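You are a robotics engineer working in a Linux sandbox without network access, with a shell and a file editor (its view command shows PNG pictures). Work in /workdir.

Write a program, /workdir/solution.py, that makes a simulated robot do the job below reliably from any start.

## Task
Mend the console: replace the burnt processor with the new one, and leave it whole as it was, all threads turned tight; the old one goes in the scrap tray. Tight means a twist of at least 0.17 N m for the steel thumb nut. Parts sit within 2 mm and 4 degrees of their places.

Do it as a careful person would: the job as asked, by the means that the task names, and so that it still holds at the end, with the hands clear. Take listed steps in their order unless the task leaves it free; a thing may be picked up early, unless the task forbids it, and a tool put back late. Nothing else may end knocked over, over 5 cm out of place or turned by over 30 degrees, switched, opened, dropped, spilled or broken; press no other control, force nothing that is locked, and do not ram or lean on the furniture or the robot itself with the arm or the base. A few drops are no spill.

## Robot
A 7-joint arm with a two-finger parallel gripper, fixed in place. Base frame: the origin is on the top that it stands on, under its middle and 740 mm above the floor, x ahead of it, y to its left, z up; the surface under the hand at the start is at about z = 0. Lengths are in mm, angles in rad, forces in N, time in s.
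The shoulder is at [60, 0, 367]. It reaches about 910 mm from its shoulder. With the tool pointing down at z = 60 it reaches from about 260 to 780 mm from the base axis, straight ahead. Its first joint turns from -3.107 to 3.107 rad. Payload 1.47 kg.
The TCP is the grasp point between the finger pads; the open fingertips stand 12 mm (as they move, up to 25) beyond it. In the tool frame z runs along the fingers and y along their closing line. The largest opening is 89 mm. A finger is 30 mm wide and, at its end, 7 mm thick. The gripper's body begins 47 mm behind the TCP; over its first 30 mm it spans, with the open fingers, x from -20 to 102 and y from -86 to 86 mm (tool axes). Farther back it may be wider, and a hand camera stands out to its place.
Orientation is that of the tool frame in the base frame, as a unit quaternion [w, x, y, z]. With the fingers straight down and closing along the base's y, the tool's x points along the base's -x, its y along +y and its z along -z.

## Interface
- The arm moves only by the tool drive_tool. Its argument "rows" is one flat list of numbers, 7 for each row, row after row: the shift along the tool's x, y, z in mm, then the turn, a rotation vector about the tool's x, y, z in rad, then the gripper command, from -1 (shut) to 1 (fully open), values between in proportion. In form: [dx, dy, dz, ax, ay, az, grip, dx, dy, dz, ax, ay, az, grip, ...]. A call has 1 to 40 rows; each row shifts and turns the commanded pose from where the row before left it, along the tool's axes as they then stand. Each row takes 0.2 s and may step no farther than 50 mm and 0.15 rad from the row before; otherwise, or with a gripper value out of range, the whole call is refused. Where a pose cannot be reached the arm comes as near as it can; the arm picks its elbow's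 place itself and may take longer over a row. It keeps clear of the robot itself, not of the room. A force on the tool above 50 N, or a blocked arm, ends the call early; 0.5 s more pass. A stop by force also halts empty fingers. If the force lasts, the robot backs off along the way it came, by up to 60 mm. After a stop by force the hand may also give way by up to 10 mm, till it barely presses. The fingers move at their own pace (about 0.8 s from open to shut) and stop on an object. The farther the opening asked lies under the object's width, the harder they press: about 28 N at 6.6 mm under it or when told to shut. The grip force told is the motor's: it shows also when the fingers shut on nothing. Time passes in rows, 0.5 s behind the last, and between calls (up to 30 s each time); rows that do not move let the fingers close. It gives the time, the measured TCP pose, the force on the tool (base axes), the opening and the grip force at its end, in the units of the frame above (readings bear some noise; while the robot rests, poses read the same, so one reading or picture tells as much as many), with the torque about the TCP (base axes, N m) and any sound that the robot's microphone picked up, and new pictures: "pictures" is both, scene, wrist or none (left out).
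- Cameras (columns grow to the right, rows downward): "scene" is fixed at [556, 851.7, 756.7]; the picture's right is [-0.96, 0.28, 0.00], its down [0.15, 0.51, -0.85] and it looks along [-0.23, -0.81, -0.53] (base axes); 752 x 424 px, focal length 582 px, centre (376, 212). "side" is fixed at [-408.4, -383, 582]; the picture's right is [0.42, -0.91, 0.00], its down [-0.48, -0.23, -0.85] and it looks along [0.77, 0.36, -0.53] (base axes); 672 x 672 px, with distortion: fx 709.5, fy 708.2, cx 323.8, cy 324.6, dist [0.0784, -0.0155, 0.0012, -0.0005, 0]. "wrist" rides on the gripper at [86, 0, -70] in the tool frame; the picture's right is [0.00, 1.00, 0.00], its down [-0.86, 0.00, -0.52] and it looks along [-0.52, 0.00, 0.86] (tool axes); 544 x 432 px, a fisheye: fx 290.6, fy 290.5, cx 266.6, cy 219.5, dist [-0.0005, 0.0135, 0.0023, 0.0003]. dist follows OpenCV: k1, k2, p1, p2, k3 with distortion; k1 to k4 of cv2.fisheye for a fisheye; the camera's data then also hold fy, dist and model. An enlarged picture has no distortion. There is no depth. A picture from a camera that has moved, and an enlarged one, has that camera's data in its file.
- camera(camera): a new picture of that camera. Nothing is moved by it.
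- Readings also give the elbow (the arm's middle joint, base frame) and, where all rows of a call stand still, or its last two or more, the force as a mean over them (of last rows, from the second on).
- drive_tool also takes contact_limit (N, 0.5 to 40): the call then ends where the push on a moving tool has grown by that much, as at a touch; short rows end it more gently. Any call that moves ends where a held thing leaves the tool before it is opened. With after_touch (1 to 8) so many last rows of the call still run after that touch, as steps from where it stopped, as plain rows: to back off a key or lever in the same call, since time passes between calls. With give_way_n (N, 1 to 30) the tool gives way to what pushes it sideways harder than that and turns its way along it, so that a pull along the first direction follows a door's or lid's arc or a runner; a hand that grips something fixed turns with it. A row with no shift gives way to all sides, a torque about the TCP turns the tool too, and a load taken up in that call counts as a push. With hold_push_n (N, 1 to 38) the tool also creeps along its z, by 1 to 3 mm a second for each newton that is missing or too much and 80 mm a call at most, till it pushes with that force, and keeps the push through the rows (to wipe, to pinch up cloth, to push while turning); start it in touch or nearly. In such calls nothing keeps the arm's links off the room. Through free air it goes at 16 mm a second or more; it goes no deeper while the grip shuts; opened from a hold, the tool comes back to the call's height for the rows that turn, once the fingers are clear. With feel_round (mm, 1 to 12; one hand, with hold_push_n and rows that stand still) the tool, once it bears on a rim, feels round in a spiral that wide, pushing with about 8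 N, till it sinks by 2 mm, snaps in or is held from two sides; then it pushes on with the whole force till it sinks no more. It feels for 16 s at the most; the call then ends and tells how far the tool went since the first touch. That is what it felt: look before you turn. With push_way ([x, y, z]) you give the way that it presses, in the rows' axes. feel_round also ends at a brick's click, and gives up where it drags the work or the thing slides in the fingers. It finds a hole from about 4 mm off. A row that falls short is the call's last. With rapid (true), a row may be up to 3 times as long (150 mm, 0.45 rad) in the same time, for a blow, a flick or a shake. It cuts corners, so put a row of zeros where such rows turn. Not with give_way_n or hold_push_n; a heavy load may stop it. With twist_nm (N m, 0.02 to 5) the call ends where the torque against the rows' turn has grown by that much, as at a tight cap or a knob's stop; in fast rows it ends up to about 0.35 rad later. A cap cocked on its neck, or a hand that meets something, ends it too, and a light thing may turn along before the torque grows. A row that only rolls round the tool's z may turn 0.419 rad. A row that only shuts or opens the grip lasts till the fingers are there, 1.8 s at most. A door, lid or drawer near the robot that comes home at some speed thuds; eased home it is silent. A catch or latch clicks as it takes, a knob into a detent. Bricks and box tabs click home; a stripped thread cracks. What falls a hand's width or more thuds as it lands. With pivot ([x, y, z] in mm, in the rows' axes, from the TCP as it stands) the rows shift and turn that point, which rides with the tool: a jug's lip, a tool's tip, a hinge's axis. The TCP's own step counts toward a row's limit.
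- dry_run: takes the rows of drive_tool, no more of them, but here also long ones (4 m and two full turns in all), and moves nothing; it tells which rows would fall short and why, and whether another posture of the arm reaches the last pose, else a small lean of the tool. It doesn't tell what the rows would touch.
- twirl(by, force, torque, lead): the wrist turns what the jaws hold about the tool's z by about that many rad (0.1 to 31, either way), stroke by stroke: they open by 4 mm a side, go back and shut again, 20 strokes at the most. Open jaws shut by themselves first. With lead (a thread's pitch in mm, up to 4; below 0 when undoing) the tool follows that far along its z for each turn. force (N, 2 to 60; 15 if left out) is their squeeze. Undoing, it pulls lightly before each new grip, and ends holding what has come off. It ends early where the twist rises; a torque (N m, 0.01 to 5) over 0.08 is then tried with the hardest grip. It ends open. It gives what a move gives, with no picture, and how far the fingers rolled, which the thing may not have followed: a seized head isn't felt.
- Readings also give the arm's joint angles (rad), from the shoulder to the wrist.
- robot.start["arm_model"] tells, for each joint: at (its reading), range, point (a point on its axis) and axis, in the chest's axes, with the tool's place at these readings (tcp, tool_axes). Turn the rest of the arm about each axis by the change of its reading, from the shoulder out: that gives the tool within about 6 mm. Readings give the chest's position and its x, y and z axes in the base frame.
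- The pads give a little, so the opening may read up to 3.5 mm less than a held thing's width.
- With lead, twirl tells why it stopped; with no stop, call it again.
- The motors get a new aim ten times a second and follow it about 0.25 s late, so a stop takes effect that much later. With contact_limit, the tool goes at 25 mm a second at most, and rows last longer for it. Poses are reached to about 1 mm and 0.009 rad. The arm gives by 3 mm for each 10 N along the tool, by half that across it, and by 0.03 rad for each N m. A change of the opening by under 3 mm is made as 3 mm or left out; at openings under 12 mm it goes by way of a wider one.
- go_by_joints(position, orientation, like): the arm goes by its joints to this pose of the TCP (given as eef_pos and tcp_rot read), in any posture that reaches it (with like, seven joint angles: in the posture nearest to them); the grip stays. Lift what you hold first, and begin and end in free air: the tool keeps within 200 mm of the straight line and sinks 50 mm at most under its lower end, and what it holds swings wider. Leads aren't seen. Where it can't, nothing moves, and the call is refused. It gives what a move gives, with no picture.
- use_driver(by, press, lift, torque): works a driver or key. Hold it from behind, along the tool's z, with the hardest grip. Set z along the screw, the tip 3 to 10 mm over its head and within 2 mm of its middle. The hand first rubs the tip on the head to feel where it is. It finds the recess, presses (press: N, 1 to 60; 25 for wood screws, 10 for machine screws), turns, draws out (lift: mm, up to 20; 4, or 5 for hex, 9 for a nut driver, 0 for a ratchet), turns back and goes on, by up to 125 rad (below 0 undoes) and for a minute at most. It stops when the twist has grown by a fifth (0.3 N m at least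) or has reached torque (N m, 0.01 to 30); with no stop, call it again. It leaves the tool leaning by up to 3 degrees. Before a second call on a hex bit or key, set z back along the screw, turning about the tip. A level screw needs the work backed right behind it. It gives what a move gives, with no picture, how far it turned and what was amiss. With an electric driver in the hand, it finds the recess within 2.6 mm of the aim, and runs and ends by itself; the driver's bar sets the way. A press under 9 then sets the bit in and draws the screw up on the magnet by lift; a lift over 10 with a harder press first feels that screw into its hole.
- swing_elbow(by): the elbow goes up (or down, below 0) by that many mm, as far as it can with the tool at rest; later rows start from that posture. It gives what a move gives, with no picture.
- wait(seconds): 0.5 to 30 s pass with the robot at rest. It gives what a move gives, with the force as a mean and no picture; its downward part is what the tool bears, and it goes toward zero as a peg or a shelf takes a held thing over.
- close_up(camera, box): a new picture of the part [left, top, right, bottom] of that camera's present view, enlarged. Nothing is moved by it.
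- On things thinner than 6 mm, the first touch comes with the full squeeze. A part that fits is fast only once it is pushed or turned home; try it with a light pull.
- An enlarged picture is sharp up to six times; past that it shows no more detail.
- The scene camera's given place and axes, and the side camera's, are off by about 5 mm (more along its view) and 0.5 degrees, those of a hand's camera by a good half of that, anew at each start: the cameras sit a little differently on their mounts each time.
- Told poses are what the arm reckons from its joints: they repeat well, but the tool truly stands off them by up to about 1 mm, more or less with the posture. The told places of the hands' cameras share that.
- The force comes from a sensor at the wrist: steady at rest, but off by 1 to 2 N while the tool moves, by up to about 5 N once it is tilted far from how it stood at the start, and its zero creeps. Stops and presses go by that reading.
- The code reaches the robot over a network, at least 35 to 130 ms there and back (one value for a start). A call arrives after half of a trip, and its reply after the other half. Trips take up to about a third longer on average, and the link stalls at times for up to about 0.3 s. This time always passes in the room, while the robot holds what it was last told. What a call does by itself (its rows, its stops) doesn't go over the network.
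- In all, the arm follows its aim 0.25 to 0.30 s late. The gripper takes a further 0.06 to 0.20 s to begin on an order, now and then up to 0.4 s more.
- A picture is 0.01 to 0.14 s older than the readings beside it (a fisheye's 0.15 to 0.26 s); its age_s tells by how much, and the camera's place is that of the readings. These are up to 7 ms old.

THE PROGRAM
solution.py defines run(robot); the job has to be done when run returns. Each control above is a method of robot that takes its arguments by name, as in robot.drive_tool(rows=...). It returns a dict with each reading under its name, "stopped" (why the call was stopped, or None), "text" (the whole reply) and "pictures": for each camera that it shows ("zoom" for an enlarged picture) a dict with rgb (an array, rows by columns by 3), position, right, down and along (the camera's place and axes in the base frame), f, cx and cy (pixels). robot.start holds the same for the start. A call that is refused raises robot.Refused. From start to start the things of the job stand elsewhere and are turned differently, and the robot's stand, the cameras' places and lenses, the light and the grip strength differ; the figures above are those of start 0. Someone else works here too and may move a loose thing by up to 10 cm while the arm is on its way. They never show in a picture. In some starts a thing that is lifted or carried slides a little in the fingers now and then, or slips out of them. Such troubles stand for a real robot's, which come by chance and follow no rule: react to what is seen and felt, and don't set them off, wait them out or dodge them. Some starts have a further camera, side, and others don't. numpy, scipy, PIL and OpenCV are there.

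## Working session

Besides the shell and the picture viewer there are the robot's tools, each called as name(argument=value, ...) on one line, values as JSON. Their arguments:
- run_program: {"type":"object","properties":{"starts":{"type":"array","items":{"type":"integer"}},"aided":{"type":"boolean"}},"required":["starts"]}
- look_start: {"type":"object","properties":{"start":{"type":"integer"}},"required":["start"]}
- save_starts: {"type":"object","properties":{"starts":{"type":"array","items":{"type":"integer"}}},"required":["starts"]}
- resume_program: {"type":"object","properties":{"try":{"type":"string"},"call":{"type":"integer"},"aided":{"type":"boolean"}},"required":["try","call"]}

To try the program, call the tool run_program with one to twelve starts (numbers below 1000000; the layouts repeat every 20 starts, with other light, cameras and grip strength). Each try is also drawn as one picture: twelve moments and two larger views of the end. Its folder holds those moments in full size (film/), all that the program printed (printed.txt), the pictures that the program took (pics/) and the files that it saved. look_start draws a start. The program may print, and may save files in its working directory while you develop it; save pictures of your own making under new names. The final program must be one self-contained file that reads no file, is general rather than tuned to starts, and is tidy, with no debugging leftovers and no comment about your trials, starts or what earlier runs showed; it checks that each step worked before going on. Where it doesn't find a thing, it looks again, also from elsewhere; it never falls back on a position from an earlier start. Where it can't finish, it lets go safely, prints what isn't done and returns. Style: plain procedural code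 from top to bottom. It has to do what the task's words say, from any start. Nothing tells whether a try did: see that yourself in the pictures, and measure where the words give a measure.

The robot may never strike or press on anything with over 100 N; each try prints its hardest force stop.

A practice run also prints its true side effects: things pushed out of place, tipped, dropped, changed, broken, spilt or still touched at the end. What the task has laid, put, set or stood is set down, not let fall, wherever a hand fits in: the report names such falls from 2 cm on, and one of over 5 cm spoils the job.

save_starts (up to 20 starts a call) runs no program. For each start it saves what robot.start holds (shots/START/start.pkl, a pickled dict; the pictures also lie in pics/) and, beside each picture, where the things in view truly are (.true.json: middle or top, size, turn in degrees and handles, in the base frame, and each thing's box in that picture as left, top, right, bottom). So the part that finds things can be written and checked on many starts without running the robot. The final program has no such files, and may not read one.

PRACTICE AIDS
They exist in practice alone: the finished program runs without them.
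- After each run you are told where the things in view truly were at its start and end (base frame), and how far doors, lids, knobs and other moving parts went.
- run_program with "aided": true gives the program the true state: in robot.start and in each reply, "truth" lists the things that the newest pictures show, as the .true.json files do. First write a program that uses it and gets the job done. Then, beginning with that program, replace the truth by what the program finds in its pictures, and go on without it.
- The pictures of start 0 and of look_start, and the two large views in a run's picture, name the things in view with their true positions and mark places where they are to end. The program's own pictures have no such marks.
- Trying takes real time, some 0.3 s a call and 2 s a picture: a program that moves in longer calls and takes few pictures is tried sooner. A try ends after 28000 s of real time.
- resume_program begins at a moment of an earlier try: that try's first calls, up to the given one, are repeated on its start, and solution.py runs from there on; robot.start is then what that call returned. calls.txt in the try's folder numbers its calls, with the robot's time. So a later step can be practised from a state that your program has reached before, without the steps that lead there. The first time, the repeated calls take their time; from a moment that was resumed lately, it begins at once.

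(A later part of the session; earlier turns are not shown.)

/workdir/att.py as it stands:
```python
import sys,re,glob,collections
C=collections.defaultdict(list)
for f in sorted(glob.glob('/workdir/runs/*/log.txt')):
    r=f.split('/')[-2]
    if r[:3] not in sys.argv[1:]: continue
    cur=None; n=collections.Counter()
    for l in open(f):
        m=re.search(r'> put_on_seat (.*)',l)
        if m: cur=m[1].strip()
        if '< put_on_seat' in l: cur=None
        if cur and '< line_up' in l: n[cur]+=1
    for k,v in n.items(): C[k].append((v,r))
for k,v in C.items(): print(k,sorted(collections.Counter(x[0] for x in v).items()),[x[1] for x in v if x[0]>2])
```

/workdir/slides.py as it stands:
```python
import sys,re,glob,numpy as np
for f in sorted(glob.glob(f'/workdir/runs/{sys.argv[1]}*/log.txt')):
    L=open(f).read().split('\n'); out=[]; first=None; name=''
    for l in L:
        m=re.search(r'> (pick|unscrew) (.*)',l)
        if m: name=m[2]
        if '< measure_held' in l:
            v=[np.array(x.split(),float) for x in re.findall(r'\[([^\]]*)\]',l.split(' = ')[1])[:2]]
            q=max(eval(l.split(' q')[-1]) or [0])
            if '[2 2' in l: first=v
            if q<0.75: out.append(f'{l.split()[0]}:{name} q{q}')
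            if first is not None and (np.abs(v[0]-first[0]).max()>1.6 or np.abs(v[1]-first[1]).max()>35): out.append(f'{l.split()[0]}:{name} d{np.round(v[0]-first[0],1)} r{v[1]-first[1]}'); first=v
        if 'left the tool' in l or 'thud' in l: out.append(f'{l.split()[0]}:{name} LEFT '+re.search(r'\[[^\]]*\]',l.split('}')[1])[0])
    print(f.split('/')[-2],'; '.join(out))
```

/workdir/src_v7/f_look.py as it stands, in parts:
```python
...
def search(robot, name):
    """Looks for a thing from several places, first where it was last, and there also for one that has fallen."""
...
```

run_program(starts=[180,181,182,183,184,185,186,187,188,189,198,199], aided=true)

```text
start 180: the program ran to its end; ended at 1356 s after 916 calls; force stops 0; side effects: none; picture: runs/036_start180/film.png
truly, at the start (base frame, mm): new processor middle [380.0, 86.0, 15.0], turned -135.0 degrees; heat sink middle [321.0, -137.0, 47.0], turned -135.0 degrees; cooling fan middle [321.0, -137.0, 62.0], turned -135.0 degrees; steel thumb nut middle [361.0, -98.0, 76.0], turned -135.0 degrees; steel thumb nut middle [281.0, -177.0, 76.0], turned -135.0 degrees; scrap tray top [137.0, -309.0, 4.0], turned 47.0 degrees; red plug middle [614.0, 94.0, 6.0], turned 45.0 degrees; red patch lead middle [549.0, 183.0, 3.0]; red plug middle [639.0, 118.0, 6.0], turned 45.0 degrees; open console middle [331.0, -147.0, 42.0], turned -135.0 degrees; blue plug middle [664.0, 143.0, 6.0], turned 45.0 degrees; blue patch lead middle [598.0, 233.0, 3.0]; blue plug middle [688.0, 167.0, 6.0], turned 45.0 degrees; leaflet middle [489.0, -317.0, 133.0], turned -133.0 degrees
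truly, at the end (base frame, mm): new processor middle [317.0, -136.0, 24.0], turned -133.0 degrees; heat sink middle [318.0, -136.0, 47.0], turned -134.0 degrees; cooling fan middle [318.0, -136.0, 62.0], turned -134.0 degrees; steel thumb nut middle [356.0, -95.0, 76.0], turned 86.0 degrees; steel thumb nut middle [278.0, -176.0, 76.0], turned 63.0 degrees; burnt processor middle [138.0, -310.0, 9.0], turned 137.0 degrees; scrap tray top [137.0, -309.0, 4.0], turned 47.0 degrees; scrap tray middle [137.0, -309.0, 11.0], turned -133.0 degrees; memory card middle [97.0, -424.0, 37.0], turned -135.0 degrees; sound card middle [65.0, -456.0, 37.0], turned -135.0 degrees; video card middle [-52.0, -388.0, 37.0], turned -135.0 degrees; processor card middle [33.0, -487.0, 37.0], turned -135.0 degrees; open console middle [327.0, -146.0, 42.0], turned -134.0 degrees; leaflet middle [489.0, -317.0, 133.0], turned -133.0 degrees; guide comb middle [-175.0, -532.0, 18.0], turned -135.0 degrees
The console is mended, and the burnt processor is in the scrap tray.
t 1355.5 calls 916

start 181: the program ran to its end; ended at 1343 s after 900 calls; force stops 0; side effects: none; picture: runs/036_start181/film.png
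truly, at the start (base frame, mm): new processor middle [730.0, -208.0, 15.0], turned -180.0 degrees; heat sink middle [530.0, -324.0, 47.0], turned 180.0 degrees; cooling fan middle [530.0, -324.0, 62.0], turned -180.0 degrees; steel thumb nut middle [586.0, -324.0, 76.0], turned -180.0 degrees; steel thumb nut middle [474.0, -324.0, 76.0], turned -180.0 degrees; scrap tray top [315.0, -254.0, 4.0], turned 32.0 degrees
truly, at the end (base frame, mm): new processor middle [529.0, -324.0, 24.0], turned -180.0 degrees; heat sink middle [530.0, -324.0, 47.0], turned -180.0 degrees; cooling fan middle [530.0, -324.0, 62.0], turned 180.0 degrees; steel thumb nut middle [585.0, -323.0, 76.0], turned 36.0 degrees; steel thumb nut middle [473.0, -323.0, 76.0], turned -22.0 degrees; burnt processor middle [316.0, -255.0, 9.0], turned 122.0 degrees; scrap tray top [316.0, -255.0, 4.0], turned 32.0 degrees; scrap tray middle [316.0, -255.0, 11.0], turned -148.0 degrees; memory card middle [169.0, -368.0, 37.0], turned -180.0 degrees; sound card middle [124.0, -368.0, 37.0], turned -180.0 degrees; video card middle [89.0, -238.0, 37.0], turned -180.0 degrees; open console middle [529.0, -337.0, 42.0], turned -180.0 degrees; processor card middle [79.0, -368.0, 37.0], turned -180.0 degrees
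The console is mended, and the burnt processor is in the scrap tray.
t 1342.5 calls 900

start 182: the program ran to its end; ended at 1493 s after 1089 calls; force stops 0; side effects: none; picture: runs/036_start182/film.png
truly, at the start (base frame, mm): new processor middle [208.0, 630.0, 15.0], turned -90.0 degrees; heat sink middle [324.0, 430.0, 47.0], turned -90.0 degrees; cooling fan middle [324.0, 430.0, 62.0], turned -90.0 degrees; steel thumb nut middle [324.0, 486.0, 76.0], turned -90.0 degrees; steel thumb nut middle [324.0, 374.0, 76.0], turned -90.0 degrees; scrap tray top [452.0, 194.0, 4.0], turned 92.0 degrees; memory card middle [368.0, 69.0, 37.0], turned -90.0 degrees; sound card middle [368.0, 24.0, 37.0], turned -90.0 degrees; processor card middle [368.0, -21.0, 37.0], turned -90.0 degrees; scrap tray middle [452.0, 194.0, 11.0], turned -88.0 degrees; video card middle [238.0, -11.0, 37.0], turned -90.0 degrees; leaflet middle [577.0, -210.0, 133.0], turned -90.0 degrees; guide comb middle [253.0, -200.0, 18.0], turned -90.0 degrees
truly, at the end (base frame, mm): new processor middle [323.0, 430.0, 24.0], turned -90.0 degrees; heat sink middle [324.0, 430.0, 47.0], turned -90.0 degrees; cooling fan middle [323.0, 430.0, 62.0], turned -90.0 degrees; steel thumb nut middle [323.0, 485.0, 76.0], turned 116.0 degrees; steel thumb nut middle [323.0, 373.0, 76.0], turned 116.0 degrees; burnt processor middle [451.0, 192.0, 9.0], turned -88.0 degrees; scrap tray top [452.0, 194.0, 4.0], turned 92.0 degrees; scrap tray middle [452.0, 194.0, 11.0], turned -88.0 degrees; memory card middle [368.0, 69.0, 37.0], turned -90.0 degrees; sound card middle [368.0, 24.0, 37.0], turned -90.0 degrees; processor card middle [368.0, -21.0, 37.0], turned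 -90.0 degrees; leaflet middle [553.0, 476.0, 133.0], turned -95.0 degrees; open console middle [337.0, 429.0, 42.0], turned -90.0 degrees; video card middle [238.0, -11.0, 37.0], turned -90.0 degrees
The console is mended, and the burnt processor is in the scrap tray.
t 1493.0 calls 1089

start 183: the program ran to its end; ended at 1386 s after 932 calls; force stops 0; side effects: none; picture: runs/036_start183/film.png
truly, at the start (base frame, mm): new processor middle [416.0, 122.0, 15.0], turned -135.0 degrees; heat sink middle [356.0, -102.0, 47.0], turned -135.0 degrees; cooling fan middle [356.0, -102.0, 62.0], turned -135.0 degrees; steel thumb nut middle [396.0, -62.0, 76.0], turned -135.0 degrees; steel thumb nut middle [317.0, -141.0, 76.0], turned -135.0 degrees; scrap tray top [226.0, -249.0, 4.0], turned 17.0 degrees; leaflet middle [522.0, -288.0, 133.0], turned -134.0 degrees; open console middle [366.0, -112.0, 42.0], turned -135.0 degrees; red plug middle [650.0, 129.0, 6.0], turned 45.0 degrees
truly, at the end (base frame, mm): new processor middle [355.0, -102.0, 24.0], turned -135.0 degrees; heat sink middle [355.0, -102.0, 47.0], turned -135.0 degrees; cooling fan middle [356.0, -102.0, 62.0], turned -135.0 degrees; steel thumb nut middle [394.0, -62.0, 76.0], turned 69.0 degrees; steel thumb nut middle [315.0, -141.0, 76.0], turned -34.0 degrees; burnt processor middle [227.0, -252.0, 9.0], turned -162.0 degrees; scrap tray top [226.0, -250.0, 4.0], turned 17.0 degrees; scrap tray middle [226.0, -250.0, 11.0], turned -163.0 degrees; memory card middle [132.0, -388.0, 37.0], turned -135.0 degrees; sound card middle [100.0, -420.0, 37.0], turned -135.0 degrees; open console middle [365.0, -111.0, 42.0], turned -135.0 degrees; processor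 card middle [68.0, -452.0, 37.0], turned -135.0 degrees; leaflet middle [522.0, -288.0, 133.0], turned -134.0 degrees; video card middle [-17.0, -353.0, 37.0], turned -135.0 degrees
The console is mended, and the burnt processor is in the scrap tray.
t 1386.4 calls 932

start 184: the program ran to its end; ended at 1236 s after 871 calls; force stops 0; side effects: none; picture: runs/036_start184/film.png
truly, at the start (base frame, mm): new processor middle [663.0, 369.0, 15.0], turned -135.0 degrees; heat sink middle [604.0, 146.0, 47.0], turned -135.0 degrees; cooling fan middle [604.0, 146.0, 62.0], turned -135.0 degrees; steel thumb nut middle [644.0, 185.0, 76.0], turned -135.0 degrees; steel thumb nut middle [564.0, 106.0, 76.0], turned -135.0 degrees; scrap tray top [460.0, 38.0, 4.0], turned 42.0 degrees; memory card middle [380.0, -141.0, 37.0], turned -135.0 degrees; sound card middle [348.0, -173.0, 37.0], turned -135.0 degrees; processor card middle [316.0, -205.0, 37.0], turned -135.0 degrees; scrap tray middle [460.0, 38.0, 11.0], turned -138.0 degrees; leaflet middle [704.0, -106.0, 133.0], turned -134.0 degrees; video card middle [231.0, -106.0, 37.0], turned -135.0 degrees; open console middle [614.0, 136.0, 42.0], turned -135.0 degrees; leaflet middle [330.0, -486.0, 133.0], turned -135.0 degrees
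truly, at the end (base frame, mm): new processor middle [604.0, 146.0, 24.0], turned -135.0 degrees; heat sink middle [603.0, 146.0, 47.0], turned -135.0 degrees; cooling fan middle [604.0, 146.0, 62.0], turned -135.0 degrees; steel thumb nut middle [643.0, 185.0, 76.0], turned 82.0 degrees; steel thumb nut middle [564.0, 106.0, 76.0], turned 23.0 degrees; burnt processor middle [459.0, 37.0, 9.0], turned -137.0 degrees; scrap tray top [460.0, 38.0, 4.0], turned 42.0 degrees; scrap tray middle [460.0, 38.0, 11.0], turned -138.0 degrees; memory card middle [380.0, -141.0, 37.0], turned -135.0 degrees; open console middle [613.0, 136.0, 42.0], turned -135.0 degrees; sound card middle [348.0, -173.0, 37.0], turned -135.0 degrees; leaflet middle [704.0, -106.0, 133.0], turned -134.0 degrees; video card middle [231.0, -106.0, 37.0], turned -135.0 degrees; processor card middle [316.0, -205.0, 37.0], turned -135.0 degrees
The console is mended, and the burnt processor is in the scrap tray.
t 1236.0 calls 871

start 185: the program ran to its end; ended at 1348 s after 926 calls; force stops 0; side effects: none; picture: runs/036_start185/film.png
truly, at the start (base frame, mm): new processor middle [380.0, 86.0, 15.0], turned -135.0 degrees; heat sink middle [321.0, -137.0, 47.0], turned -135.0 degrees; cooling fan middle [321.0, -137.0, 62.0], turned -135.0 degrees; steel thumb nut middle [361.0, -98.0, 76.0], turned -135.0 degrees; steel thumb nut middle [281.0, -177.0, 76.0], turned -135.0 degrees; scrap tray top [137.0, -253.0, 4.0], turned 41.0 degrees; red patch lead middle [549.0, 183.0, 3.0]; red plug middle [614.0, 94.0, 6.0], turned 45.0 degrees; red plug middle [639.0, 118.0, 6.0], turned 45.0 degrees; blue patch lead middle [598.0, 233.0, 3.0]; blue plug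 middle [664.0, 143.0, 6.0], turned 45.0 degrees; blue plug middle [688.0, 167.0, 6.0], turned 45.0 degrees; open console middle [331.0, -147.0, 42.0], turned -135.0 degrees; leaflet middle [508.0, -277.0, 133.0], turned -129.0 degrees; yellow plug middle [632.0, 365.0, 6.0], turned -45.0 degrees; yellow plug middle [608.0, 389.0, 6.0], turned -45.0 degrees
truly, at the end (base frame, mm): new processor middle [320.0, -137.0, 24.0], turned -135.0 degrees; heat sink middle [320.0, -137.0, 47.0], turned -135.0 degrees; cooling fan middle [321.0, -136.0, 62.0], turned -135.0 degrees; steel thumb nut middle [359.0, -97.0, 76.0], turned 71.0 degrees; steel thumb nut middle [280.0, -176.0, 76.0], turned 58.0 degrees; burnt processor middle [138.0, -254.0, 9.0], turned 131.0 degrees; scrap tray top [137.0, -253.0, 4.0], turned 41.0 degrees; scrap tray middle [137.0, -253.0, 11.0], turned -139.0 degrees; memory card middle [97.0, -424.0, 37.0], turned -135.0 degrees; sound card middle [65.0, -456.0, 37.0], turned -135.0 degrees; video card middle [-52.0, -388.0, 37.0], turned -135.0 degrees; open console middle [330.0, -146.0, 42.0], turned -135.0 degrees; processor card middle [33.0, -487.0, 37.0], turned -135.0 degrees; leaflet middle [508.0, -277.0, 133.0], turned -129.0 degrees
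The console is mended, and the burnt processor is in the scrap tray.
t 1348.2 calls 926

start 186: the program ran to its end; ended at 1424 s after 982 calls; force stops 0; side effects: none; picture: runs/036_start186/film.png
truly, at the start (base frame, mm): new processor middle [734.0, 440.0, 15.0], turned -135.0 degrees; heat sink middle [675.0, 216.0, 47.0], turned -135.0 degrees; cooling fan middle [675.0, 216.0, 62.0], turned -135.0 degrees; steel thumb nut middle [714.0, 256.0, 76.0], turned -135.0 degrees; steel thumb nut middle [635.0, 177.0, 76.0], turned -135.0 degrees; scrap tray top [453.0, 108.0, 4.0], turned 49.0 degrees; memory card middle [450.0, -70.0, 37.0], turned -135.0 degrees; sound card middle [418.0, -102.0, 37.0], turned -135.0 degrees; processor card middle [387.0, -134.0, 37.0], turned -135.0 degrees; video card middle [302.0, -35.0, 37.0], turned -135.0 degrees; scrap tray middle [453.0, 108.0, 11.0], turned -131.0 degrees; leaflet middle [401.0, -415.0, 133.0], turned -135.0 degrees; leaflet middle [773.0, 9.0, 133.0], turned -133.0 degrees; guide comb middle [179.0, -179.0, 18.0], turned -135.0 degrees; guide comb middle [147.0, -147.0, 18.0], turned -135.0 degrees
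truly, at the end (base frame, mm): new processor middle [675.0, 216.0, 24.0], turned -135.0 degrees; heat sink middle [675.0, 217.0, 47.0], turned -135.0 degrees; cooling fan middle [675.0, 216.0, 62.0], turned -135.0 degrees; steel thumb nut middle [714.0, 256.0, 76.0], turned 89.0 degrees; steel thumb nut middle [635.0, 177.0, 76.0], turned 22.0 degrees; burnt processor middle [452.0, 108.0, 9.0], turned -130.0 degrees; scrap tray top [453.0, 108.0, 4.0], turned 49.0 degrees; scrap tray middle [453.0, 108.0, 11.0], turned -131.0 degrees; memory card middle [450.0, -70.0, 37.0], turned -135.0 degrees; video card middle [302.0, -35.0, 37.0], turned -135.0 degrees; sound card middle [418.0, -102.0, 37.0], turned -135.0 degrees; processor card middle [387.0, -134.0, 37.0], turned -135.0 degrees; open console middle [684.0, 207.0, 42.0], turned -135.0 degrees; leaflet middle [773.0, 9.0, 133.0], turned -133.0 degrees
The console is mended, and the burnt processor is in the scrap tray.
t 1423.8 calls 982

start 187: the program ran to its end; ended at 1355 s after 978 calls; force stops 0; side effects: none; picture: runs/036_start187/film.png
truly, at the start (base frame, mm): new processor middle [208.0, 630.0, 15.0], turned -90.0 degrees; heat sink middle [324.0, 430.0, 47.0], turned -90.0 degrees; cooling fan middle [324.0, 430.0, 62.0], turned -90.0 degrees; steel thumb nut middle [324.0, 486.0, 76.0], turned -90.0 degrees; steel thumb nut middle [324.0, 374.0, 76.0], turned -90.0 degrees; scrap tray top [297.0, 210.0, 4.0], turned 66.0 degrees; open console middle [338.0, 430.0, 42.0], turned -90.0 degrees; scrap tray middle [297.0, 210.0, 11.0], turned -114.0 degrees
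truly, at the end (base frame, mm): new processor middle [322.0, 429.0, 24.0], turned -90.0 degrees; heat sink middle [322.0, 428.0, 47.0], turned -90.0 degrees; cooling fan middle [322.0, 429.0, 62.0], turned -90.0 degrees; steel thumb nut middle [322.0, 485.0, 76.0], turned 92.0 degrees; steel thumb nut middle [322.0, 373.0, 76.0], turned 85.0 degrees; burnt processor middle [297.0, 210.0, 9.0], turned -113.0 degrees; scrap tray top [297.0, 210.0, 4.0], turned 66.0 degrees; scrap tray middle [297.0, 210.0, 11.0], turned -114.0 degrees; memory card middle [368.0, 69.0, 37.0], turned -90.0 degrees; sound card middle [368.0, 24.0, 37.0], turned -90.0 degrees; video card middle [238.0, -11.0, 37.0], turned -90.0 degrees; leaflet middle [535.0, 340.0, 133.0], turned -90.0 degrees; processor card middle [368.0, -21.0, 37.0], turned -90.0 degrees; open console middle [336.0, 429.0, 42.0], turned -90.0 degrees
The console is mended, and the burnt processor is in the scrap tray.
t 1354.6 calls 978

start 188: the program ran to its end; ended at 1433 s after 940 calls; force stops 0; side effects: none; picture: runs/036_start188/film.png
truly, at the start (base frame, mm): new processor middle [310.0, 86.0, 15.0], turned -135.0 degrees; heat sink middle [250.0, -137.0, 47.0], turned -135.0 degrees; cooling fan middle [250.0, -137.0, 62.0], turned -135.0 degrees; steel thumb nut middle [290.0, -98.0, 76.0], turned -135.0 degrees; steel thumb nut middle [211.0, -177.0, 76.0], turned -135.0 degrees; scrap tray top [99.0, -274.0, 4.0], turned 17.0 degrees; leaflet middle [445.0, -283.0, 133.0], turned -136.0 degrees; open console middle [260.0, -147.0, 42.0], turned -135.0 degrees; red plug middle [544.0, 94.0, 6.0], turned 45.0 degrees; red plug middle [568.0, 118.0, 6.0], turned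 45.0 degrees
truly, at the end (base frame, mm): heat sink middle [249.0, -137.0, 47.0], turned -135.0 degrees; cooling fan middle [250.0, -136.0, 62.0], turned -135.0 degrees; steel thumb nut middle [289.0, -97.0, 76.0], turned 62.0 degrees; steel thumb nut middle [209.0, -176.0, 76.0], turned 57.0 degrees; burnt processor middle [98.0, -276.0, 9.0], turned 107.0 degrees; scrap tray top [99.0, -274.0, 4.0], turned 17.0 degrees; scrap tray middle [99.0, -274.0, 11.0], turned -163.0 degrees; memory card middle [26.0, -424.0, 37.0], turned -135.0 degrees; sound card middle [-6.0, -456.0, 37.0], turned -135.0 degrees; open console middle [259.0, -146.0, 42.0], turned -135.0 degrees; video card middle [-123.0, -388.0, 37.0], turned -135.0 degrees; processor card middle [-38.0, -487.0, 37.0], turned -135.0 degrees; leaflet middle [445.0, -283.0, 133.0], turned -136.0 degrees
The console is mended, and the burnt processor is in the scrap tray.
t 1433.2 calls 940

start 189: the program ran to its end; ended at 1371 s after 944 calls; force stops 0; side effects: none; picture: runs/036_start189/film.png
truly, at the start (base frame, mm): new processor middle [734.0, 440.0, 15.0], turned -135.0 degrees; heat sink middle [675.0, 216.0, 47.0], turned -135.0 degrees; cooling fan middle [675.0, 216.0, 62.0], turned -135.0 degrees; steel thumb nut middle [714.0, 256.0, 76.0], turned -135.0 degrees; steel thumb nut middle [635.0, 177.0, 76.0], turned -135.0 degrees; burnt processor middle [675.0, 216.0, 24.0], turned -135.0 degrees; scrap tray top [465.0, 107.0, 4.0], turned 58.0 degrees; processor card middle [387.0, -134.0, 37.0], turned -135.0 degrees; sound card middle [418.0, -102.0, 37.0], turned -135.0 degrees; memory card middle [450.0, -70.0, 37.0], turned -135.0 degrees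; leaflet middle [401.0, -415.0, 133.0], turned -135.0 degrees; video card middle [302.0, -35.0, 37.0], turned -135.0 degrees; guide comb middle [179.0, -179.0, 18.0], turned -135.0 degrees; scrap tray middle [465.0, 107.0, 11.0], turned -122.0 degrees; guide comb middle [147.0, -147.0, 18.0], turned -135.0 degrees
truly, at the end (base frame, mm): new processor middle [675.0, 216.0, 24.0], turned -135.0 degrees; heat sink middle [675.0, 216.0, 47.0], turned -135.0 degrees; cooling fan middle [675.0, 216.0, 62.0], turned -135.0 degrees; steel thumb nut middle [714.0, 256.0, 76.0], turned 62.0 degrees; steel thumb nut middle [635.0, 177.0, 76.0], turned 60.0 degrees; burnt processor middle [464.0, 107.0, 9.0], turned -122.0 degrees; scrap tray top [465.0, 107.0, 4.0], turned 58.0 degrees; scrap tray middle [465.0, 107.0, 11.0], turned -122.0 degrees; memory card middle [450.0, -70.0, 37.0], turned -135.0 degrees; sound card middle [418.0, -102.0, 37.0], turned -135.0 degrees; video card middle [302.0, -35.0, 37.0], turned -135.0 degrees; processor card middle [387.0, -134.0, 37.0], turned -135.0 degrees; open console middle [685.0, 206.0, 42.0], turned -135.0 degrees; leaflet middle [865.0, 67.0, 133.0], turned -134.0 degrees
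The console is mended, and the burnt processor is in the scrap tray.
t 1371.2 calls 944

start 198: the program ran to its end; ended at 1337 s after 883 calls; force stops 0; side effects: none; picture: runs/036_start198/film.png
truly, at the start (base frame, mm): new processor middle [158.0, 280.0, 15.0], turned -90.0 degrees; heat sink middle [274.0, 80.0, 47.0], turned -90.0 degrees; cooling fan middle [274.0, 80.0, 62.0], turned -90.0 degrees; steel thumb nut middle [274.0, 136.0, 76.0], turned -90.0 degrees; steel thumb nut middle [274.0, 24.0, 76.0], turned -90.0 degrees; scrap tray top [318.0, -165.0, 4.0], turned 86.0 degrees; leaflet middle [524.0, 117.0, 133.0], turned -90.0 degrees; red plug middle [318.0, 451.0, 6.0], turned 90.0 degrees; red plug middle [318.0, 485.0, 6.0], turned 90.0 degrees; blue plug middle [318.0, 521.0, 6.0], turned 90.0 degrees; blue plug middle [318.0, 555.0, 6.0], turned 90.0 degrees; red patch lead middle [209.0, 468.0, 3.0]; open console middle [288.0, 80.0, 42.0], turned -90.0 degrees; blue patch lead middle [208.0, 538.0, 3.0]
truly, at the end (base frame, mm): new processor middle [272.0, 80.0, 24.0], turned -90.0 degrees; heat sink middle [272.0, 80.0, 47.0], turned -90.0 degrees; cooling fan middle [272.0, 80.0, 62.0], turned -90.0 degrees; steel thumb nut middle [272.0, 136.0, 76.0], turned 112.0 degrees; steel thumb nut middle [271.0, 24.0, 76.0], turned 98.0 degrees; burnt processor middle [317.0, -167.0, 9.0], turned 176.0 degrees; scrap tray top [318.0, -165.0, 4.0], turned 86.0 degrees; memory card middle [318.0, -281.0, 37.0], turned -90.0 degrees; scrap tray middle [318.0, -165.0, 11.0], turned -94.0 degrees; sound card middle [318.0, -326.0, 37.0], turned -90.0 degrees; processor card middle [318.0, -371.0, 37.0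], turned -90.0 degrees; video card middle [188.0, -361.0, 37.0], turned -90.0 degrees; open console middle [285.0, 80.0, 42.0], turned -90.0 degrees; leaflet middle [524.0, 117.0, 133.0], turned -90.0 degrees
The console is mended, and the burnt processor is in the scrap tray.
t 1336.5 calls 883

start 199: the program ran to its end; ended at 1306 s after 885 calls; force stops 0; side effects: none; picture: runs/036_start199/film.png
truly, at the start (base frame, mm): new processor middle [380.0, 157.0, 15.0], turned -135.0 degrees; heat sink middle [321.0, -67.0, 47.0], turned -135.0 degrees; cooling fan middle [321.0, -67.0, 62.0], turned -135.0 degrees; steel thumb nut middle [361.0, -27.0, 76.0], turned -135.0 degrees; steel thumb nut middle [281.0, -106.0, 76.0], turned -135.0 degrees; scrap tray top [234.0, -296.0, 4.0], turned 51.0 degrees; red plug middle [615.0, 165.0, 6.0], turned 45.0 degrees; red patch lead middle [549.0, 254.0, 3.0]; red plug middle [639.0, 189.0, 6.0], turned 45.0 degrees; blue plug middle [664.0, 214.0, 6.0], turned 45.0 degrees; blue patch lead middle [598.0, 303.0, 3.0]; open console middle [331.0, -76.0, 42.0], turned -135.0 degrees; blue plug middle [688.0, 238.0, 6.0], turned 45.0 degrees; leaflet middle [545.0, -207.0, 133.0], turned -135.0 degrees
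truly, at the end (base frame, mm): new processor middle [320.0, -66.0, 24.0], turned -135.0 degrees; heat sink middle [320.0, -67.0, 47.0], turned -135.0 degrees; cooling fan middle [320.0, -66.0, 62.0], turned -135.0 degrees; steel thumb nut middle [359.0, -27.0, 76.0], turned 53.0 degrees; steel thumb nut middle [280.0, -106.0, 76.0], turned 97.0 degrees; burnt processor middle [238.0, -297.0, 9.0], turned 139.0 degrees; scrap tray top [235.0, -296.0, 4.0], turned 51.0 degrees; scrap tray middle [235.0, -296.0, 11.0], turned -129.0 degrees; memory card middle [97.0, -353.0, 37.0], turned -135.0 degrees; sound card middle [65.0, -385.0, 37.0], turned -135.0 degrees; processor card middle [33.0, -417.0, 37.0], turned -135.0 degrees; open console middle [330.0, -76.0, 42.0], turned -135.0 degrees; leaflet middle [545.0, -207.0, 133.0], turned -135.0 degrees; video card middle [-52.0, -318.0, 37.0], turned -135.0 degrees
The console is mended, and the burnt processor is in the scrap tray.
t 1305.6 calls 885
```

```bash
cd /workdir && python3 slides.py 036; python3 att.py 036; grep "sight_on_seat new" runs/036_start188/log.txt | cut -c1-160; cat > steps.py <<'EOF'
import sys,re,glob,collections
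usual={'pick first nut':2,'pick second nut':2,'pick fan':2,'pick heat sink':2,'pick burnt processor':1,'pick new processor':1,'unscrew first nut':1,'unscrew second nut':1,'run_down first nut':1,'run_down second nut':1,'back_off first nut':1,'back_off second nut':0,'tighten first nut':1,'tighten second nut':2,'find_console':1}
for f in sorted(glob.glob(f'/workdir/runs/{sys.argv[1]}*/log.txt')):
    n=collections.Counter(); ex=collections.Counter()
    for l in open(f):
        m=re.search(r'> (\w+ ?[a-z ]*)',l)
        if m: n[m[1].strip()]+=1
        for k in ('out of reach','REFUSED','go_by_joints','find_fallen','blocked','twist_tight  = False','sits_right.*False','set_down.*False','lift .*False'):
            if re.search(k,l): ex[k]+=1
    print(f.split('/')[-2],{k:v for k,v in n.items() if (k in usual and v!=usual[k]) or k.startswith('search')},'turn_nut',n['turn_nut'],dict(ex))
EOF
python3 steps.py 036
```

```text
036_start180 143:first nut d[ 0.  -0.2 -2.1] r[-1.  1.  0.]
036_start181 
036_start182 878:second nut d[ 3.2 -0.4 -3.4] r[0. 0. 0.]; 887:second nut d[-3.   0.2  2.8] r[ 0. -2.  0.]; 897:second nut d[ 2.9  0.2 -2.4] r[0. 2. 0.]; 903:second nut d[-2.9  0.1  2.4] r[ 1. -2.  0.]
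036_start183 
036_start184 455:heat sink d[-0.   0.1  2.8] r[ 1.  5. -2.]
036_start185 364:burnt processor d[ 0.4 -0.4  3.8] r[-7.  1. -2.]; 489:fan d[0.3 0.2 6.9] r[  1. -12.  -2.]
036_start186 
036_start187 454:heat sink LEFT [106.2, 325.5, 83.1]; 577:fan d[ 0.2 -0.1  4.3] r[ 5. -9. -2.]
036_start188 293:fan d[-0.1 -0.  10.2] r[ 3.  0. -3.]; 357:burnt processor d[-0.  -0.4  6.9] r[-2.  1.  3.]; 742:second nut d[ 0.   0.1 -2.1] r[0. 0. 0.]
036_start189 320:heat sink q0.74
036_start198 
036_start199 
new processor [(1, 10), (2, 2)] []
heat sink [(1, 11), (2, 1)] []
fan [(1, 11), (2, 1)] []
first nut [(1, 12)] []
second nut [(1, 9), (2, 1), (4, 1), (6, 1)] ['036_start182', '036_start186']
 416  689.6 ...< sight_on_seat new processor = P(250.3,-138.2,20.3 y44.5 t0.3) q[1.0, 1.0, 1.0] T[250.0, -137.0, 25.0]y-135.0t0
036_start180 {'pick heat sink': 3} turn_nut 5 {'go_by_joints': 4, 'blocked': 1}
036_start181 {} turn_nut 5 {'go_by_joints': 1}
036_start182 {'find_console': 2} turn_nut 5 {'go_by_joints': 2}
036_start183 {'pick heat sink': 3} turn_nut 5 {'go_by_joints': 4, 'blocked': 1}
036_start184 {} turn_nut 5 {'go_by_joints': 1}
036_start185 {'pick second nut': 3} turn_nut 5 {'go_by_joints': 3, 'lift .*False': 1}
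036_start186 {'pick new processor': 2} turn_nut 5 {'go_by_joints': 2}
036_start187 {'pick fan': 3, 'pick heat sink': 3} turn_nut 5 {'lift .*False': 1}
036_start188 {'pick first nut': 3, 'pick fan': 3} turn_nut 5 {'go_by_joints': 3, 'blocked': 1, 'lift .*False': 1}
036_start189 {'pick new processor': 2} turn_nut 5 {}
036_start198 {} turn_nut 5 {}
036_start199 {} turn_nut 5 {'go_by_joints': 2}
```

```bash
cd /workdir && sed -n 1,25p runs/036_start182/log.txt | cut -c1-200; echo; awk '$1>=770 && $1<=930' runs/036_start182/log.txt | grep -v "< sight\|low_way" | sed 's/stopped in row \([0-9]*\).*/stop\1/' | cut -c1-170
```

```text
   0    0.0 > find_console 
   2   18.6 .! go_by_joints {} [416.2, 54.2, 379.7] w88.8 F[0.1, -0.3, 0.1] j[0. 0.] 
   5   23.1 < find_console  = P(323.0,426.4,0.0 y90.4 t0.0) 
   5   23.1 > calibrate 
  17   54.2 .> find_console 
  19   88.6 ..! go_by_joints {} [249.2, 306.0, 380.0] w88.8 F[0.0, 0.1, -0.2] j[-0.  0.] 
  22   91.8 .< find_console  = P(323.9,425.6,0.0 y90.4 t0.0) 
  34  120.9 < calibrate  = None [ 0.37  2.54 -2.43] [ 7.9 -3.2 -1.5] P(322.1,427.5,0.0 y90.4 t0.0) T[324.0, 430.0, 62.0]y-90.0t0 bias [ 0.24 -0.69  0.  ]
  34  120.9 > survey 
  39  152.8 ..< sight new processor P(204.8,626.8,3.0 y90.4 t0.0) = P(206.4,628.0,10.0 y90.4 t0.0) q[0.93, 0.93, 0.91, 0.99]
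  39  152.8 .< spot_in new processor = P(206.4,628.0,10.0 y90.4 t0.0) 
  39  152.8 .< spot_in tray = None 
  44  159.7 ..< sight tray P(451.5,192.3,0.0 y93.6 t0.0) = P(453.2,191.5,-0.0 y92.8 t0.0) q[1.0, 1.0, 1.0]
  44  159.7 .< spot_in tray = P(453.2,191.5,-0.0 y92.8 t0.0) 
  47  163.3 < survey  = None 
  47  163.3 > take_off first nut
  47  163.3 .> unscrew first nut
  50  167.9 ....< sight console P(322.1,427.5,0.0 y90.4 t0.0) = P(321.9,427.6,-0.0 y90.3 t0.1) q[0.86]
  52  169.1 ....< sight_on_seat first nut = P(321.9,483.6,70.2 y90.3 t0.1) q[0.91, 0.9, 0.9] T[324.0, 486.0, 76.0]y-90.0t0 T[324.0, 374.0, 76.0]y-90.0t0
  52  169.1 ...< locate first nut = P(321.9,483.6,70.2 y90.3 t0.1) q[0.91, 0.9, 0.9] T[324.0, 486.0, 76.0]y-90.0t0 T[324.0, 374.0, 76.0]y-90.0t0
  56  173.9 ...< line_up H(321.9,483.6,123.4 h90.3 l0.0) = None err [ 0.02  0.3  -0.06] [-0.  3. -2.]
  57  175.9 ..< reach_for first nut 2 = P(321.9,483.6,70.2 y90.3 t0.1) H(321.7,483.8,98.1 h90.2 l0.0) j3 0.2
  57  175.9 ..> turn_nut 5.30
 132  282.2 ..< turn_nut 5.30 =  
 132  282.2 .< unscrew first nut = True 

 770 1124.2 ...< locate second nut = P(320.7,247.0,0.0 y89.9 t0.0) q[0.81, 0.81, 0.82, 0.81] T[323.0, 486.0, 76.0]y145.0t0 T[324.0, 249.0, 7.0]y136.0t0
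 778 1136.0 ...< line_up H(320.7,247.0,51.2 h60.6 l0.0) = None err [-0.16  0.26  0.2 ] [ 4. -2. -2.]
 779 1137.9 ..< reach_for second nut = P(320.7,247.0,0.0 y89.9 t0.0) H(320.7,246.9,25.5 h60.4 l0.3) j3 0.1
 782 1140.2 ...< measure_held [2 2 0.20] = True [-1.79  0.18 25.73] [   2.   -5. -515.] w24.1 q[0.83]
 783 1141.5 ...< lower -10.00 6 = True H(320.6,247.0,36.1 h60.4 l0.3) F[-0.3, 0.2, -0.2] [126.62 -60.23 0.00]
 784 1146.3 ...< lower -103.90 6 = True H(320.4,247.1,138.2 h60.4 l0.2) F[-0.2, 0.2, 0.0] [126.58 41.87 0.00]
 784 1146.3 ..< lift second nut P(320.7,247.0,0.0 y89.9 t0.0) = True 
 784 1146.3 .< pick second nut = True 
 784 1146.3 .> put_on_seat second nut
 789 1150.5 ..< measure_held  = True [-1.67 -0.1  25.8 ] [   1.   -6. -515.] w24.1 q[0.87]
 794 1154.5 ..< measure_held  = True [-1.69 -0.07 25.62] [   1.   -5. -515.] w24.1 q[0.88]
 796 1156.4 ..< line_up H(320.5,374.1,113.1 h90.6 l0.0) = None err [-0.25 -0.06 -0.6 ] [ 3. -3.  1.]
 797 1158.0 ...! drive_tool {'contact_limit': 4} [320.1, 376.0, 108.4] w24.1 F[-0.3, 0.0, 0.4] j[ 0.5 -0.3] stop5
 797 1158.0 ..< lower 18.40 4 = False H(320.3,375.3,108.4 h90.6 l0.2) F[-0.3, 0.0, 0.4] [1.31 11.30 0.00]
 799 1159.0 ..< measure_held  = True [-1.7  -0.2  25.07] [   1.   -5. -515.] w24.1 q[0.82]
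 800 1160.4 ...! drive_tool {'contact_limit': 7} [320.3, 376.0, 108.4] w24.1 F[0.0, -0.2, 0.4] j[ 0.5 -0.3] stop3
 800 1160.4 ..< lower 14.85 7 = False H(320.5,375.3,108.4 h90.6 l0.2) F[0.0, -0.2, 0.4] [1.30 11.85 0.00]
 802 1161.4 ..< measure_held  = True [-1.7  -0.21 25.07] [   0.   -5. -515.] w24.1 q[0.84]
 803 1162.9 ...! drive_tool {'contact_limit': 10} [320.3, 376.3, 108.3] w24.1 F[-0.1, 0.2, 0.2] j[ 0.5 -0.3] stop4
 803 1162.9 ..< lower 14.85 10 = False H(320.5,375.6,108.3 h90.6 l0.2) F[-0.1, 0.2, 0.2] [1.60 11.75 0.00]
 805 1164.1 ..< measure_held  = True [-1.7  -0.13 25.07] [   1.   -5. -515.] w24.1 q[0.87]
 806 1166.2 ..< lower -31.70 6 = True H(320.1,375.1,140.0 h90.6 l0.1) F[-0.2, 0.1, 0.0] [1.10 43.45 0.01]
 811 1169.9 ..< measure_held  = True [-1.69 -0.06 25.33] [   1.   -6. -515.] w24.1 q[0.88]
 816 1173.8 ..< measure_held  = True [-1.69  0.09 25.48] [   2.   -5. -515.] w24.1 q[0.87]
 822 1179.9 ..< line_up H(320.5,374.1,113.0 h90.6 l0.0) = None err [-0.13  0.    0.16] [ 1. -1.  1.]
 823 1181.4 ...! drive_tool {'contact_limit': 4} [320.4, 375.0, 108.0] w24.1 F[-0.4, -0.1, 0.9] j[ 0.5 -0.3] stop5
 823 1181.4 ..< lower 19.16 4 = False H(320.6,374.3,108.0 h90.6 l0.1) F[-0.4, -0.1, 0.9] [0.31 10.96 0.00]
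 825 1182.5 ..< measure_held  = True [-1.66 -0.18 25.63] [   1.   -6. -515.] w24.1 q[0.84]
 826 1183.8 ...! drive_tool {'contact_limit': 7} [320.2, 374.8, 107.8] w24.1 F[-0.5, 0.0, 0.5] j[ 0.5 -0.3] stop3
 826 1183.8 ..< lower 13.71 7 = False H(320.4,374.1,107.8 h90.6 l0.1) F[-0.5, 0.0, 0.5] [0.28 10.61 0.00]
 828 1184.8 ..< measure_held  = True [-1.68 -0.11 25.59] [   1.   -6. -515.] w24.1 q[0.86]
 829 1186.3 ...! drive_tool {'contact_limit': 10} [320.4, 374.7, 107.7] w24.1 F[-0.5, -0.1, 1.0] j[ 0.5 -0.3] stop4
 829 1186.3 ..< lower 13.65 10 = False H(320.6,374.0,107.7 h90.6 l0.1) F[-0.5, -0.1, 1.0] [0.05 10.55 0.00]
 831 1187.3 ..< measure_held  = True [-1.66 -0.19 25.61] [   1.   -6. -515.] w24.1 q[0.82]
 832 1189.4 ..< lower -32.30 6 = True H(320.2,373.9,139.7 h90.6 l-0.2) F[0.1, 0.4, -0.1] [0.62 42.54 0.01]
 837 1193.1 ..< measure_held  = True [-1.68  0.19 25.05] [   2.   -6. -515.] w24.1 q[0.82]
 842 1197.0 ..< measure_held  = True [-1.67 -0.09 25.08] [   1.   -6. -515.] w24.1 q[0.81]
 851 1206.1 ..< line_up H(321.3,374.7,112.8 h90.6 l0.0) = None err [ 0.75 -0.2  -0.41] [-1.  1.  1.]
 852 1207.7 ...! drive_tool {'contact_limit': 4} [321.1, 376.3, 108.2] w24.1 F[-0.5, 0.5, 0.5] j[ 0.5 -0.3] stop5
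 852 1207.7 ..< lower 18.59 4 = False H(321.3,375.6,108.2 h90.6 l-0.1) F[-0.5, 0.5, 0.5] [1.58 11.39 0.01]
 854 1208.7 ..< measure_held  = True [-1.65  0.14 25.47] [   2.   -6. -515.] w24.1 q[0.83]
 855 1210.0 ...! drive_tool {'contact_limit': 7} [320.9, 376.0, 108.2] w24.1 F[-0.3, 0.2, 0.6] j[ 0.5 -0.3] stop3
 855 1210.0 ..< lower 14.00 7 = False H(321.1,375.3,108.2 h90.6 l-0.0) F[-0.3, 0.2, 0.6] [1.41 11.00 0.01]
 857 1211.0 ..< measure_held  = True [-1.67  0.17 25.32] [   2.   -6. -515.] w24.1 q[0.82]
 858 1212.6 ...! drive_tool {'contact_limit': 10} [321.2, 376.4, 108.2] w24.1 F[-0.2, 0.6, 0.5] j[ 0.5 -0.3] stop4
 858 1212.6 ..< lower 14.15 10 = False H(321.4,375.7,108.2 h90.6 l-0.0) F[-0.2, 0.6, 0.5] [1.91 11.15 0.01]
 860 1213.6 ..< measure_held  = True [-1.64  0.26 25.4 ] [   3.   -6. -515.] w24.1 q[0.82]
 861 1215.8 ..< lower -31.80 6 = True H(320.7,374.4,139.6 h90.6 l-0.0) F[0.0, 0.2, 0.0] [0.58 42.47 0.01]
 866 1219.4 ..< measure_held  = True [-1.64 -0.03 25.15] [   2.   -7. -515.] w24.1 q[0.86]
 871 1223.4 ..< measure_held  = True [-1.66 -0.13 25.45] [   1.   -7. -515.] w24.1 q[0.8, 0.88, 0.22, 0.35]
 875 1229.0 ..< line_up H(320.4,375.1,113.2 h90.6 l0.0) = None err [ 0.17 -0.25  0.05] [-0. -0.  1.]
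 876 1230.6 ...! drive_tool {'contact_limit': 4} [319.8, 375.5, 108.0] w24.1 F[-0.1, 0.4, 0.3] j[ 0.5 -0.3] stop5
 876 1230.6 ..< lower 19.05 4 = False H(320.0,374.8,108.0 h90.8 l-0.0) F[-0.1, 0.4, 0.3] [0.85 10.85 0.01]
 878 1231.7 ..< measure_held  = True [ 1.39 -0.19 22.37] [   2.   -5. -515.] w24.1 q[0.72, 0.88, 0.21, 0.38]
 879 1234.5 ...! drive_tool {'contact_limit': 7} [320.1, 375.8, 108.0] w24.1 F[0.1, 0.3, 0.6] j[ 0.5 -0.3] stop3
 879 1234.5 ..< lower 16.93 7 = False H(320.3,375.1,108.0 h90.6 l-0.0) F[0.1, 0.3, 0.6] [3.98 13.93 0.01]
 881 1235.5 ..< measure_held  = True [ 1.72 -0.21 22.12] [   2.   -5. -515.] w24.1 q[0.77, 0.88, 0.36, 0.4]
 882 1239.2 ..< lower -32.00 6 = True H(320.1,374.6,140.5 h90.6 l-0.0) F[0.1, 0.6, -0.1] [3.83 46.67 0.01]
 887 1242.8 ..< measure_held  = True [-1.640e+00  2.000e-02  2.513e+01] [   2.   -7. -515.] w24.1 q[0.82]
 892 1246.8 ..< measure_held  = True [-1.64  0.11 25.07] [   2.   -7. -515.] w24.1 q[0.8]
 894 1248.8 ..< line_up H(319.4,374.1,112.9 h90.6 l0.0) = None err [-0.27 -0.07 -0.33] [-0. -0.  1.]
 895 1250.4 ...! drive_tool {'contact_limit': 4} [319.9, 374.3, 107.1] w24.1 F[0.4, 0.1, 0.3] j[ 0.5 -0.3] stop6
 895 1250.4 ..< lower 18.67 4 = False H(320.1,373.6,107.1 h90.6 l-0.0) F[0.4, 0.1, 0.3] [0.50 10.17 0.01]
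 897 1251.5 ..< measure_held  = True [ 1.29  0.24 22.7 ] [   2.   -5. -515.] w24.1 q[0.79, 0.9, 0.15, 0.41]
 898 1254.4 ...! drive_tool {'contact_limit': 7} [319.8, 374.3, 107.2] w24.1 F[0.5, 0.0, 0.8] j[ 0.5 -0.3] stop3
 898 1254.4 ..< lower 15.65 7 = False H(320.0,373.6,107.2 h90.6 l-0.0) F[0.5, 0.0, 0.8] [2.48 12.65 0.01]
 900 1255.4 ..< measure_held  = True [ 1.64  0.24 22.41] [   2.   -5. -515.] w24.1 q[0.75, 0.88, 0.36, 0.44]
 901 1258.3 ...! drive_tool {'contact_limit': 10} [319.9, 374.2, 106.9] w24.1 F[0.1, 0.0, 0.8] j[ 0.5 -0.3] stop4
 901 1258.3 ..< lower 15.93 10 = False H(320.1,373.5,106.9 h90.6 l-0.2) F[0.1, 0.0, 0.8] [2.63 12.63 0.01]
 903 1259.3 ..< measure_held  = True [-1.64  0.34 25.14] [   3.   -7. -515.] w24.1 q[0.83]
 904 1261.5 ..< lower -33.00 6 = True H(319.3,373.9,139.6 h90.6 l-0.2) F[0.2, 0.6, -0.3] [0.71 42.61 0.01]
 909 1265.1 ..< measure_held  = True [-1.65  0.41 24.91] [   3.   -6. -515.] w24.1 q[0.79, 0.88, 0.86, 0.39]
 914 1270.5 ..< measure_held  = True [-1.62 -0.07 25.32] [   1.   -7. -515.] w24.1 q[0.81]
 923 1279.6 ..< line_up H(320.3,373.3,113.0 h90.6 l0.0) = None err [-0.15 -0.55 -0.12] [ 7. -1.  1.]
 924 1281.7 ...! drive_tool {'contact_limit': 4} [320.3, 372.9, 102.7] w24.1 F[0.4, 0.1, -0.2] j[ 0.5 -0.3] stop7
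 924 1281.7 ..< lower 18.87 4 = False H(320.5,372.2,102.7 h90.6 l0.4) F[0.4, 0.1, -0.2] [1.72 5.67 0.00]
 926 1282.7 ..< measure_held  = True [-1.65  0.15 25.5 ] [   2.   -7. -515.] w24.1 q[0.79, 0.87, 0.22, 0.42]
 928 1287.5 ..< lower -37.20 6 = True H(320.0,372.6,140.1 h90.6 l0.3) F[0.0, 0.2, 0.0] 
 928 1287.5 .< put_on_seat second nut = None 
```

```bash
cd /workdir && for s in 180 183 188; do grep -B4 -A3 blocked runs/036_start$s/log.txt | cut -c1-250; echo; done; grep -B8 "lift .*False" runs/036_start185/log.txt | cut -c1-200;  grep -B8 "lift .*False" runs/036_start188/log.txt | cut -c1-200
```

```text
 404  643.0 > put_on heat sink
 404  643.0 .> pick heat sink
 407  648.9 ....< sight heat sink P(279.6,124.4,0.0 y45.0 t0.0) = P(279.5,124.4,0.0 y45.0 t0.0) q[0.98, 0.98, 0.98]
 407  648.9 ...< locate heat sink = P(279.5,124.4,0.0 y45.0 t0.0) q[0.98, 0.98, 0.98] T[279.0, 125.0, 19.0]y-135.0t0
 409  653.5 ...! drive_tool {'contact_limit': 5} [279.2, 124.2, 99.7] w66.8 F[0.3, -0.2, 0.4] j[ 0.9 -0.6] stopped in row 11: the arm was blocked (arm near the robot's body); the commanded pose is now the measured one
 413  657.4 ....< sight heat sink P(279.5,124.4,0.0 y45.0 t0.0) = P(279.4,124.7,0.0 y45.0 t0.0) q[0.98, 0.98, 0.98]
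 413  657.4 ...< locate heat sink = P(279.4,124.7,0.0 y45.0 t0.0) q[0.98, 0.98, 0.98] T[279.0, 125.0, 19.0]y-135.0t0
 417  665.9 ...< line_up H(319.0,164.3,56.0 h45.0 l0.0) = None err [ 0.15 -0.25  0.2 ] [-2. -1.  3.]

 416  661.9 > put_on heat sink
 416  661.9 .> pick heat sink
 419  668.0 ....< sight heat sink P(259.1,158.7,0.0 y45.2 t0.0) = P(259.0,158.4,0.0 y45.2 t0.0) q[0.92, 0.93, 0.92]
 419  668.0 ...< locate heat sink = P(259.0,158.4,0.0 y45.2 t0.0) q[0.92, 0.93, 0.92] T[258.0, 158.0, 19.0]y-135.0t0
 421  672.8 ...! drive_tool {'contact_limit': 5} [260.5, 157.6, 97.3] w66.8 F[0.1, 0.2, 0.3] j[ 1.  -0.4] stopped in row 11: the arm was blocked (arm near the robot's body); the commanded pose is now the measured one
 425  676.8 ....< sight heat sink P(259.0,158.4,0.0 y45.2 t0.0) = P(259.2,158.6,0.0 y45.1 t0.0) q[0.95, 0.94, 0.95]
 425  676.8 ...< locate heat sink = P(259.2,158.6,0.0 y45.1 t0.0) q[0.95, 0.94, 0.95] T[258.0, 158.0, 19.0]y-135.0t0
 436  692.7 ...< line_up H(298.7,198.3,56.0 h45.1 l0.0) = None err [ 0.51 -0.3  -0.3 ] [-1.  2.  2.]

 458  760.3 > put_on fan
 458  760.3 .> pick fan
 461  767.2 ....< sight fan P(259.2,153.2,0.0 y44.4 t0.0) = P(259.3,153.4,0.0 y44.5 t0.0) q[1.0, 1.0, 1.0]
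 461  767.2 ...< locate fan = P(259.3,153.4,0.0 y44.5 t0.0) q[1.0, 1.0, 1.0] T[259.0, 154.0, 8.0]y-135.0t0
 463  771.9 ...! drive_tool {'contact_limit': 5} [258.8, 153.3, 97.2] w62.6 F[-0.4, -0.1, 0.1] j[ 0.9 -0.4] stopped in row 11: the arm was blocked (arm near the robot's body); the commanded pose is now the measured one
 467  775.7 ....< sight fan P(259.3,153.4,0.0 y44.5 t0.0) = P(259.3,153.0,0.0 y44.4 t0.0) q[1.0, 1.0, 1.0]
 467  775.7 ...< locate fan = P(259.3,153.0,0.0 y44.4 t0.0) q[1.0, 1.0, 1.0] T[259.0, 154.0, 8.0]y-135.0t0
 471  784.3 ...< line_up H(300.0,192.9,52.5 h44.4 l0.0) = None err [ 0.02  0.14 -0.5 ] [-2. -1.  4.]

 687 1028.9 > put_on second nut
 687 1028.9 .> pick second nut
 690 1033.0 ....< sight second nut P(197.9,-333.3,-0.0 y44.6 t0.0) = P(197.8,-333.4,-0.0 y44.6 t0.0) q[0.92, 0.92, 0.9, 0.91]
 690 1033.0 ...< locate second nut = P(197.8,-333.4,-0.0 y44.6 t0.0) q[0.92, 0.92, 0.9, 0.91] T[359.0, -97.0, 76.0]y117.0t0 T[200.0, -333.0, 7.0]y95.0t0
 700 1047.4 ...< line_up H(197.8,-333.4,51.2 h15.3 l0.0) = None err [ 0.21  0.13 -0.2 ] [2. 2. 3.]
 701 1049.4 ..< reach_for second nut = P(197.8,-333.4,-0.0 y44.6 t0.0) H(197.8,-333.3,26.1 h15.5 l-0.1) j3 -0.1
 702 1050.8 ...< measure_held [2 2 0.20] = False [ 0.1  0.2 26.1] [  -3.    1. -507.] w0.0 q[0.92, 0.92, 0.9, 0.91]
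 704 1057.4 ...< lower -113.90 6 = True H(197.8,-333.4,141.2 h15.5 l-0.1) F[-0.5, -1.0, -0.2] 
 704 1057.4 ..< lift second nut P(197.8,-333.4,-0.0 y44.6 t0.0) = False 
 533  877.5 > put_on first nut
 533  877.5 .> pick first nut
 536  881.6 ....< sight first nut P(364.8,-24.5,-0.0 y44.2 t0.0) = P(364.8,-24.4,-0.0 y44.2 t0.0) q[0.89, 0.89, 0.88, 0.88]
 536  881.6 ...< locate first nut = P(364.8,-24.4,-0.0 y44.2 t0.0) q[0.89, 0.89, 0.88, 0.88] T[365.0, -23.0, 7.0]y93.0t0 T[124.0, -387.0, 7.0]y96.0t0
 547  897.0 ...< line_up H(364.8,-24.4,51.2 h44.5 l0.0) = None err [ 0.55 -0.44  0.1 ] [-4. -2.  3.]
 548  899.0 ..< reach_for first nut = P(364.8,-24.4,-0.0 y44.2 t0.0) H(364.6,-23.6,25.8 h44.7 l-0.1) j3 -0.0
 549  900.2 ...< measure_held [2 2 0.20] = False [-0.39  0.55 25.7 ] [4. 2. 8.] w0.0 q[0.89, 0.89, 0.88, 0.88]
 551  906.7 ...< lower -114.30 6 = True H(364.2,-23.9,140.2 h44.7 l-0.1) F[-0.5, 0.0, -0.1] 
 551  906.7 ..< lift first nut P(364.8,-24.4,-0.0 y44.2 t0.0) = False 
```

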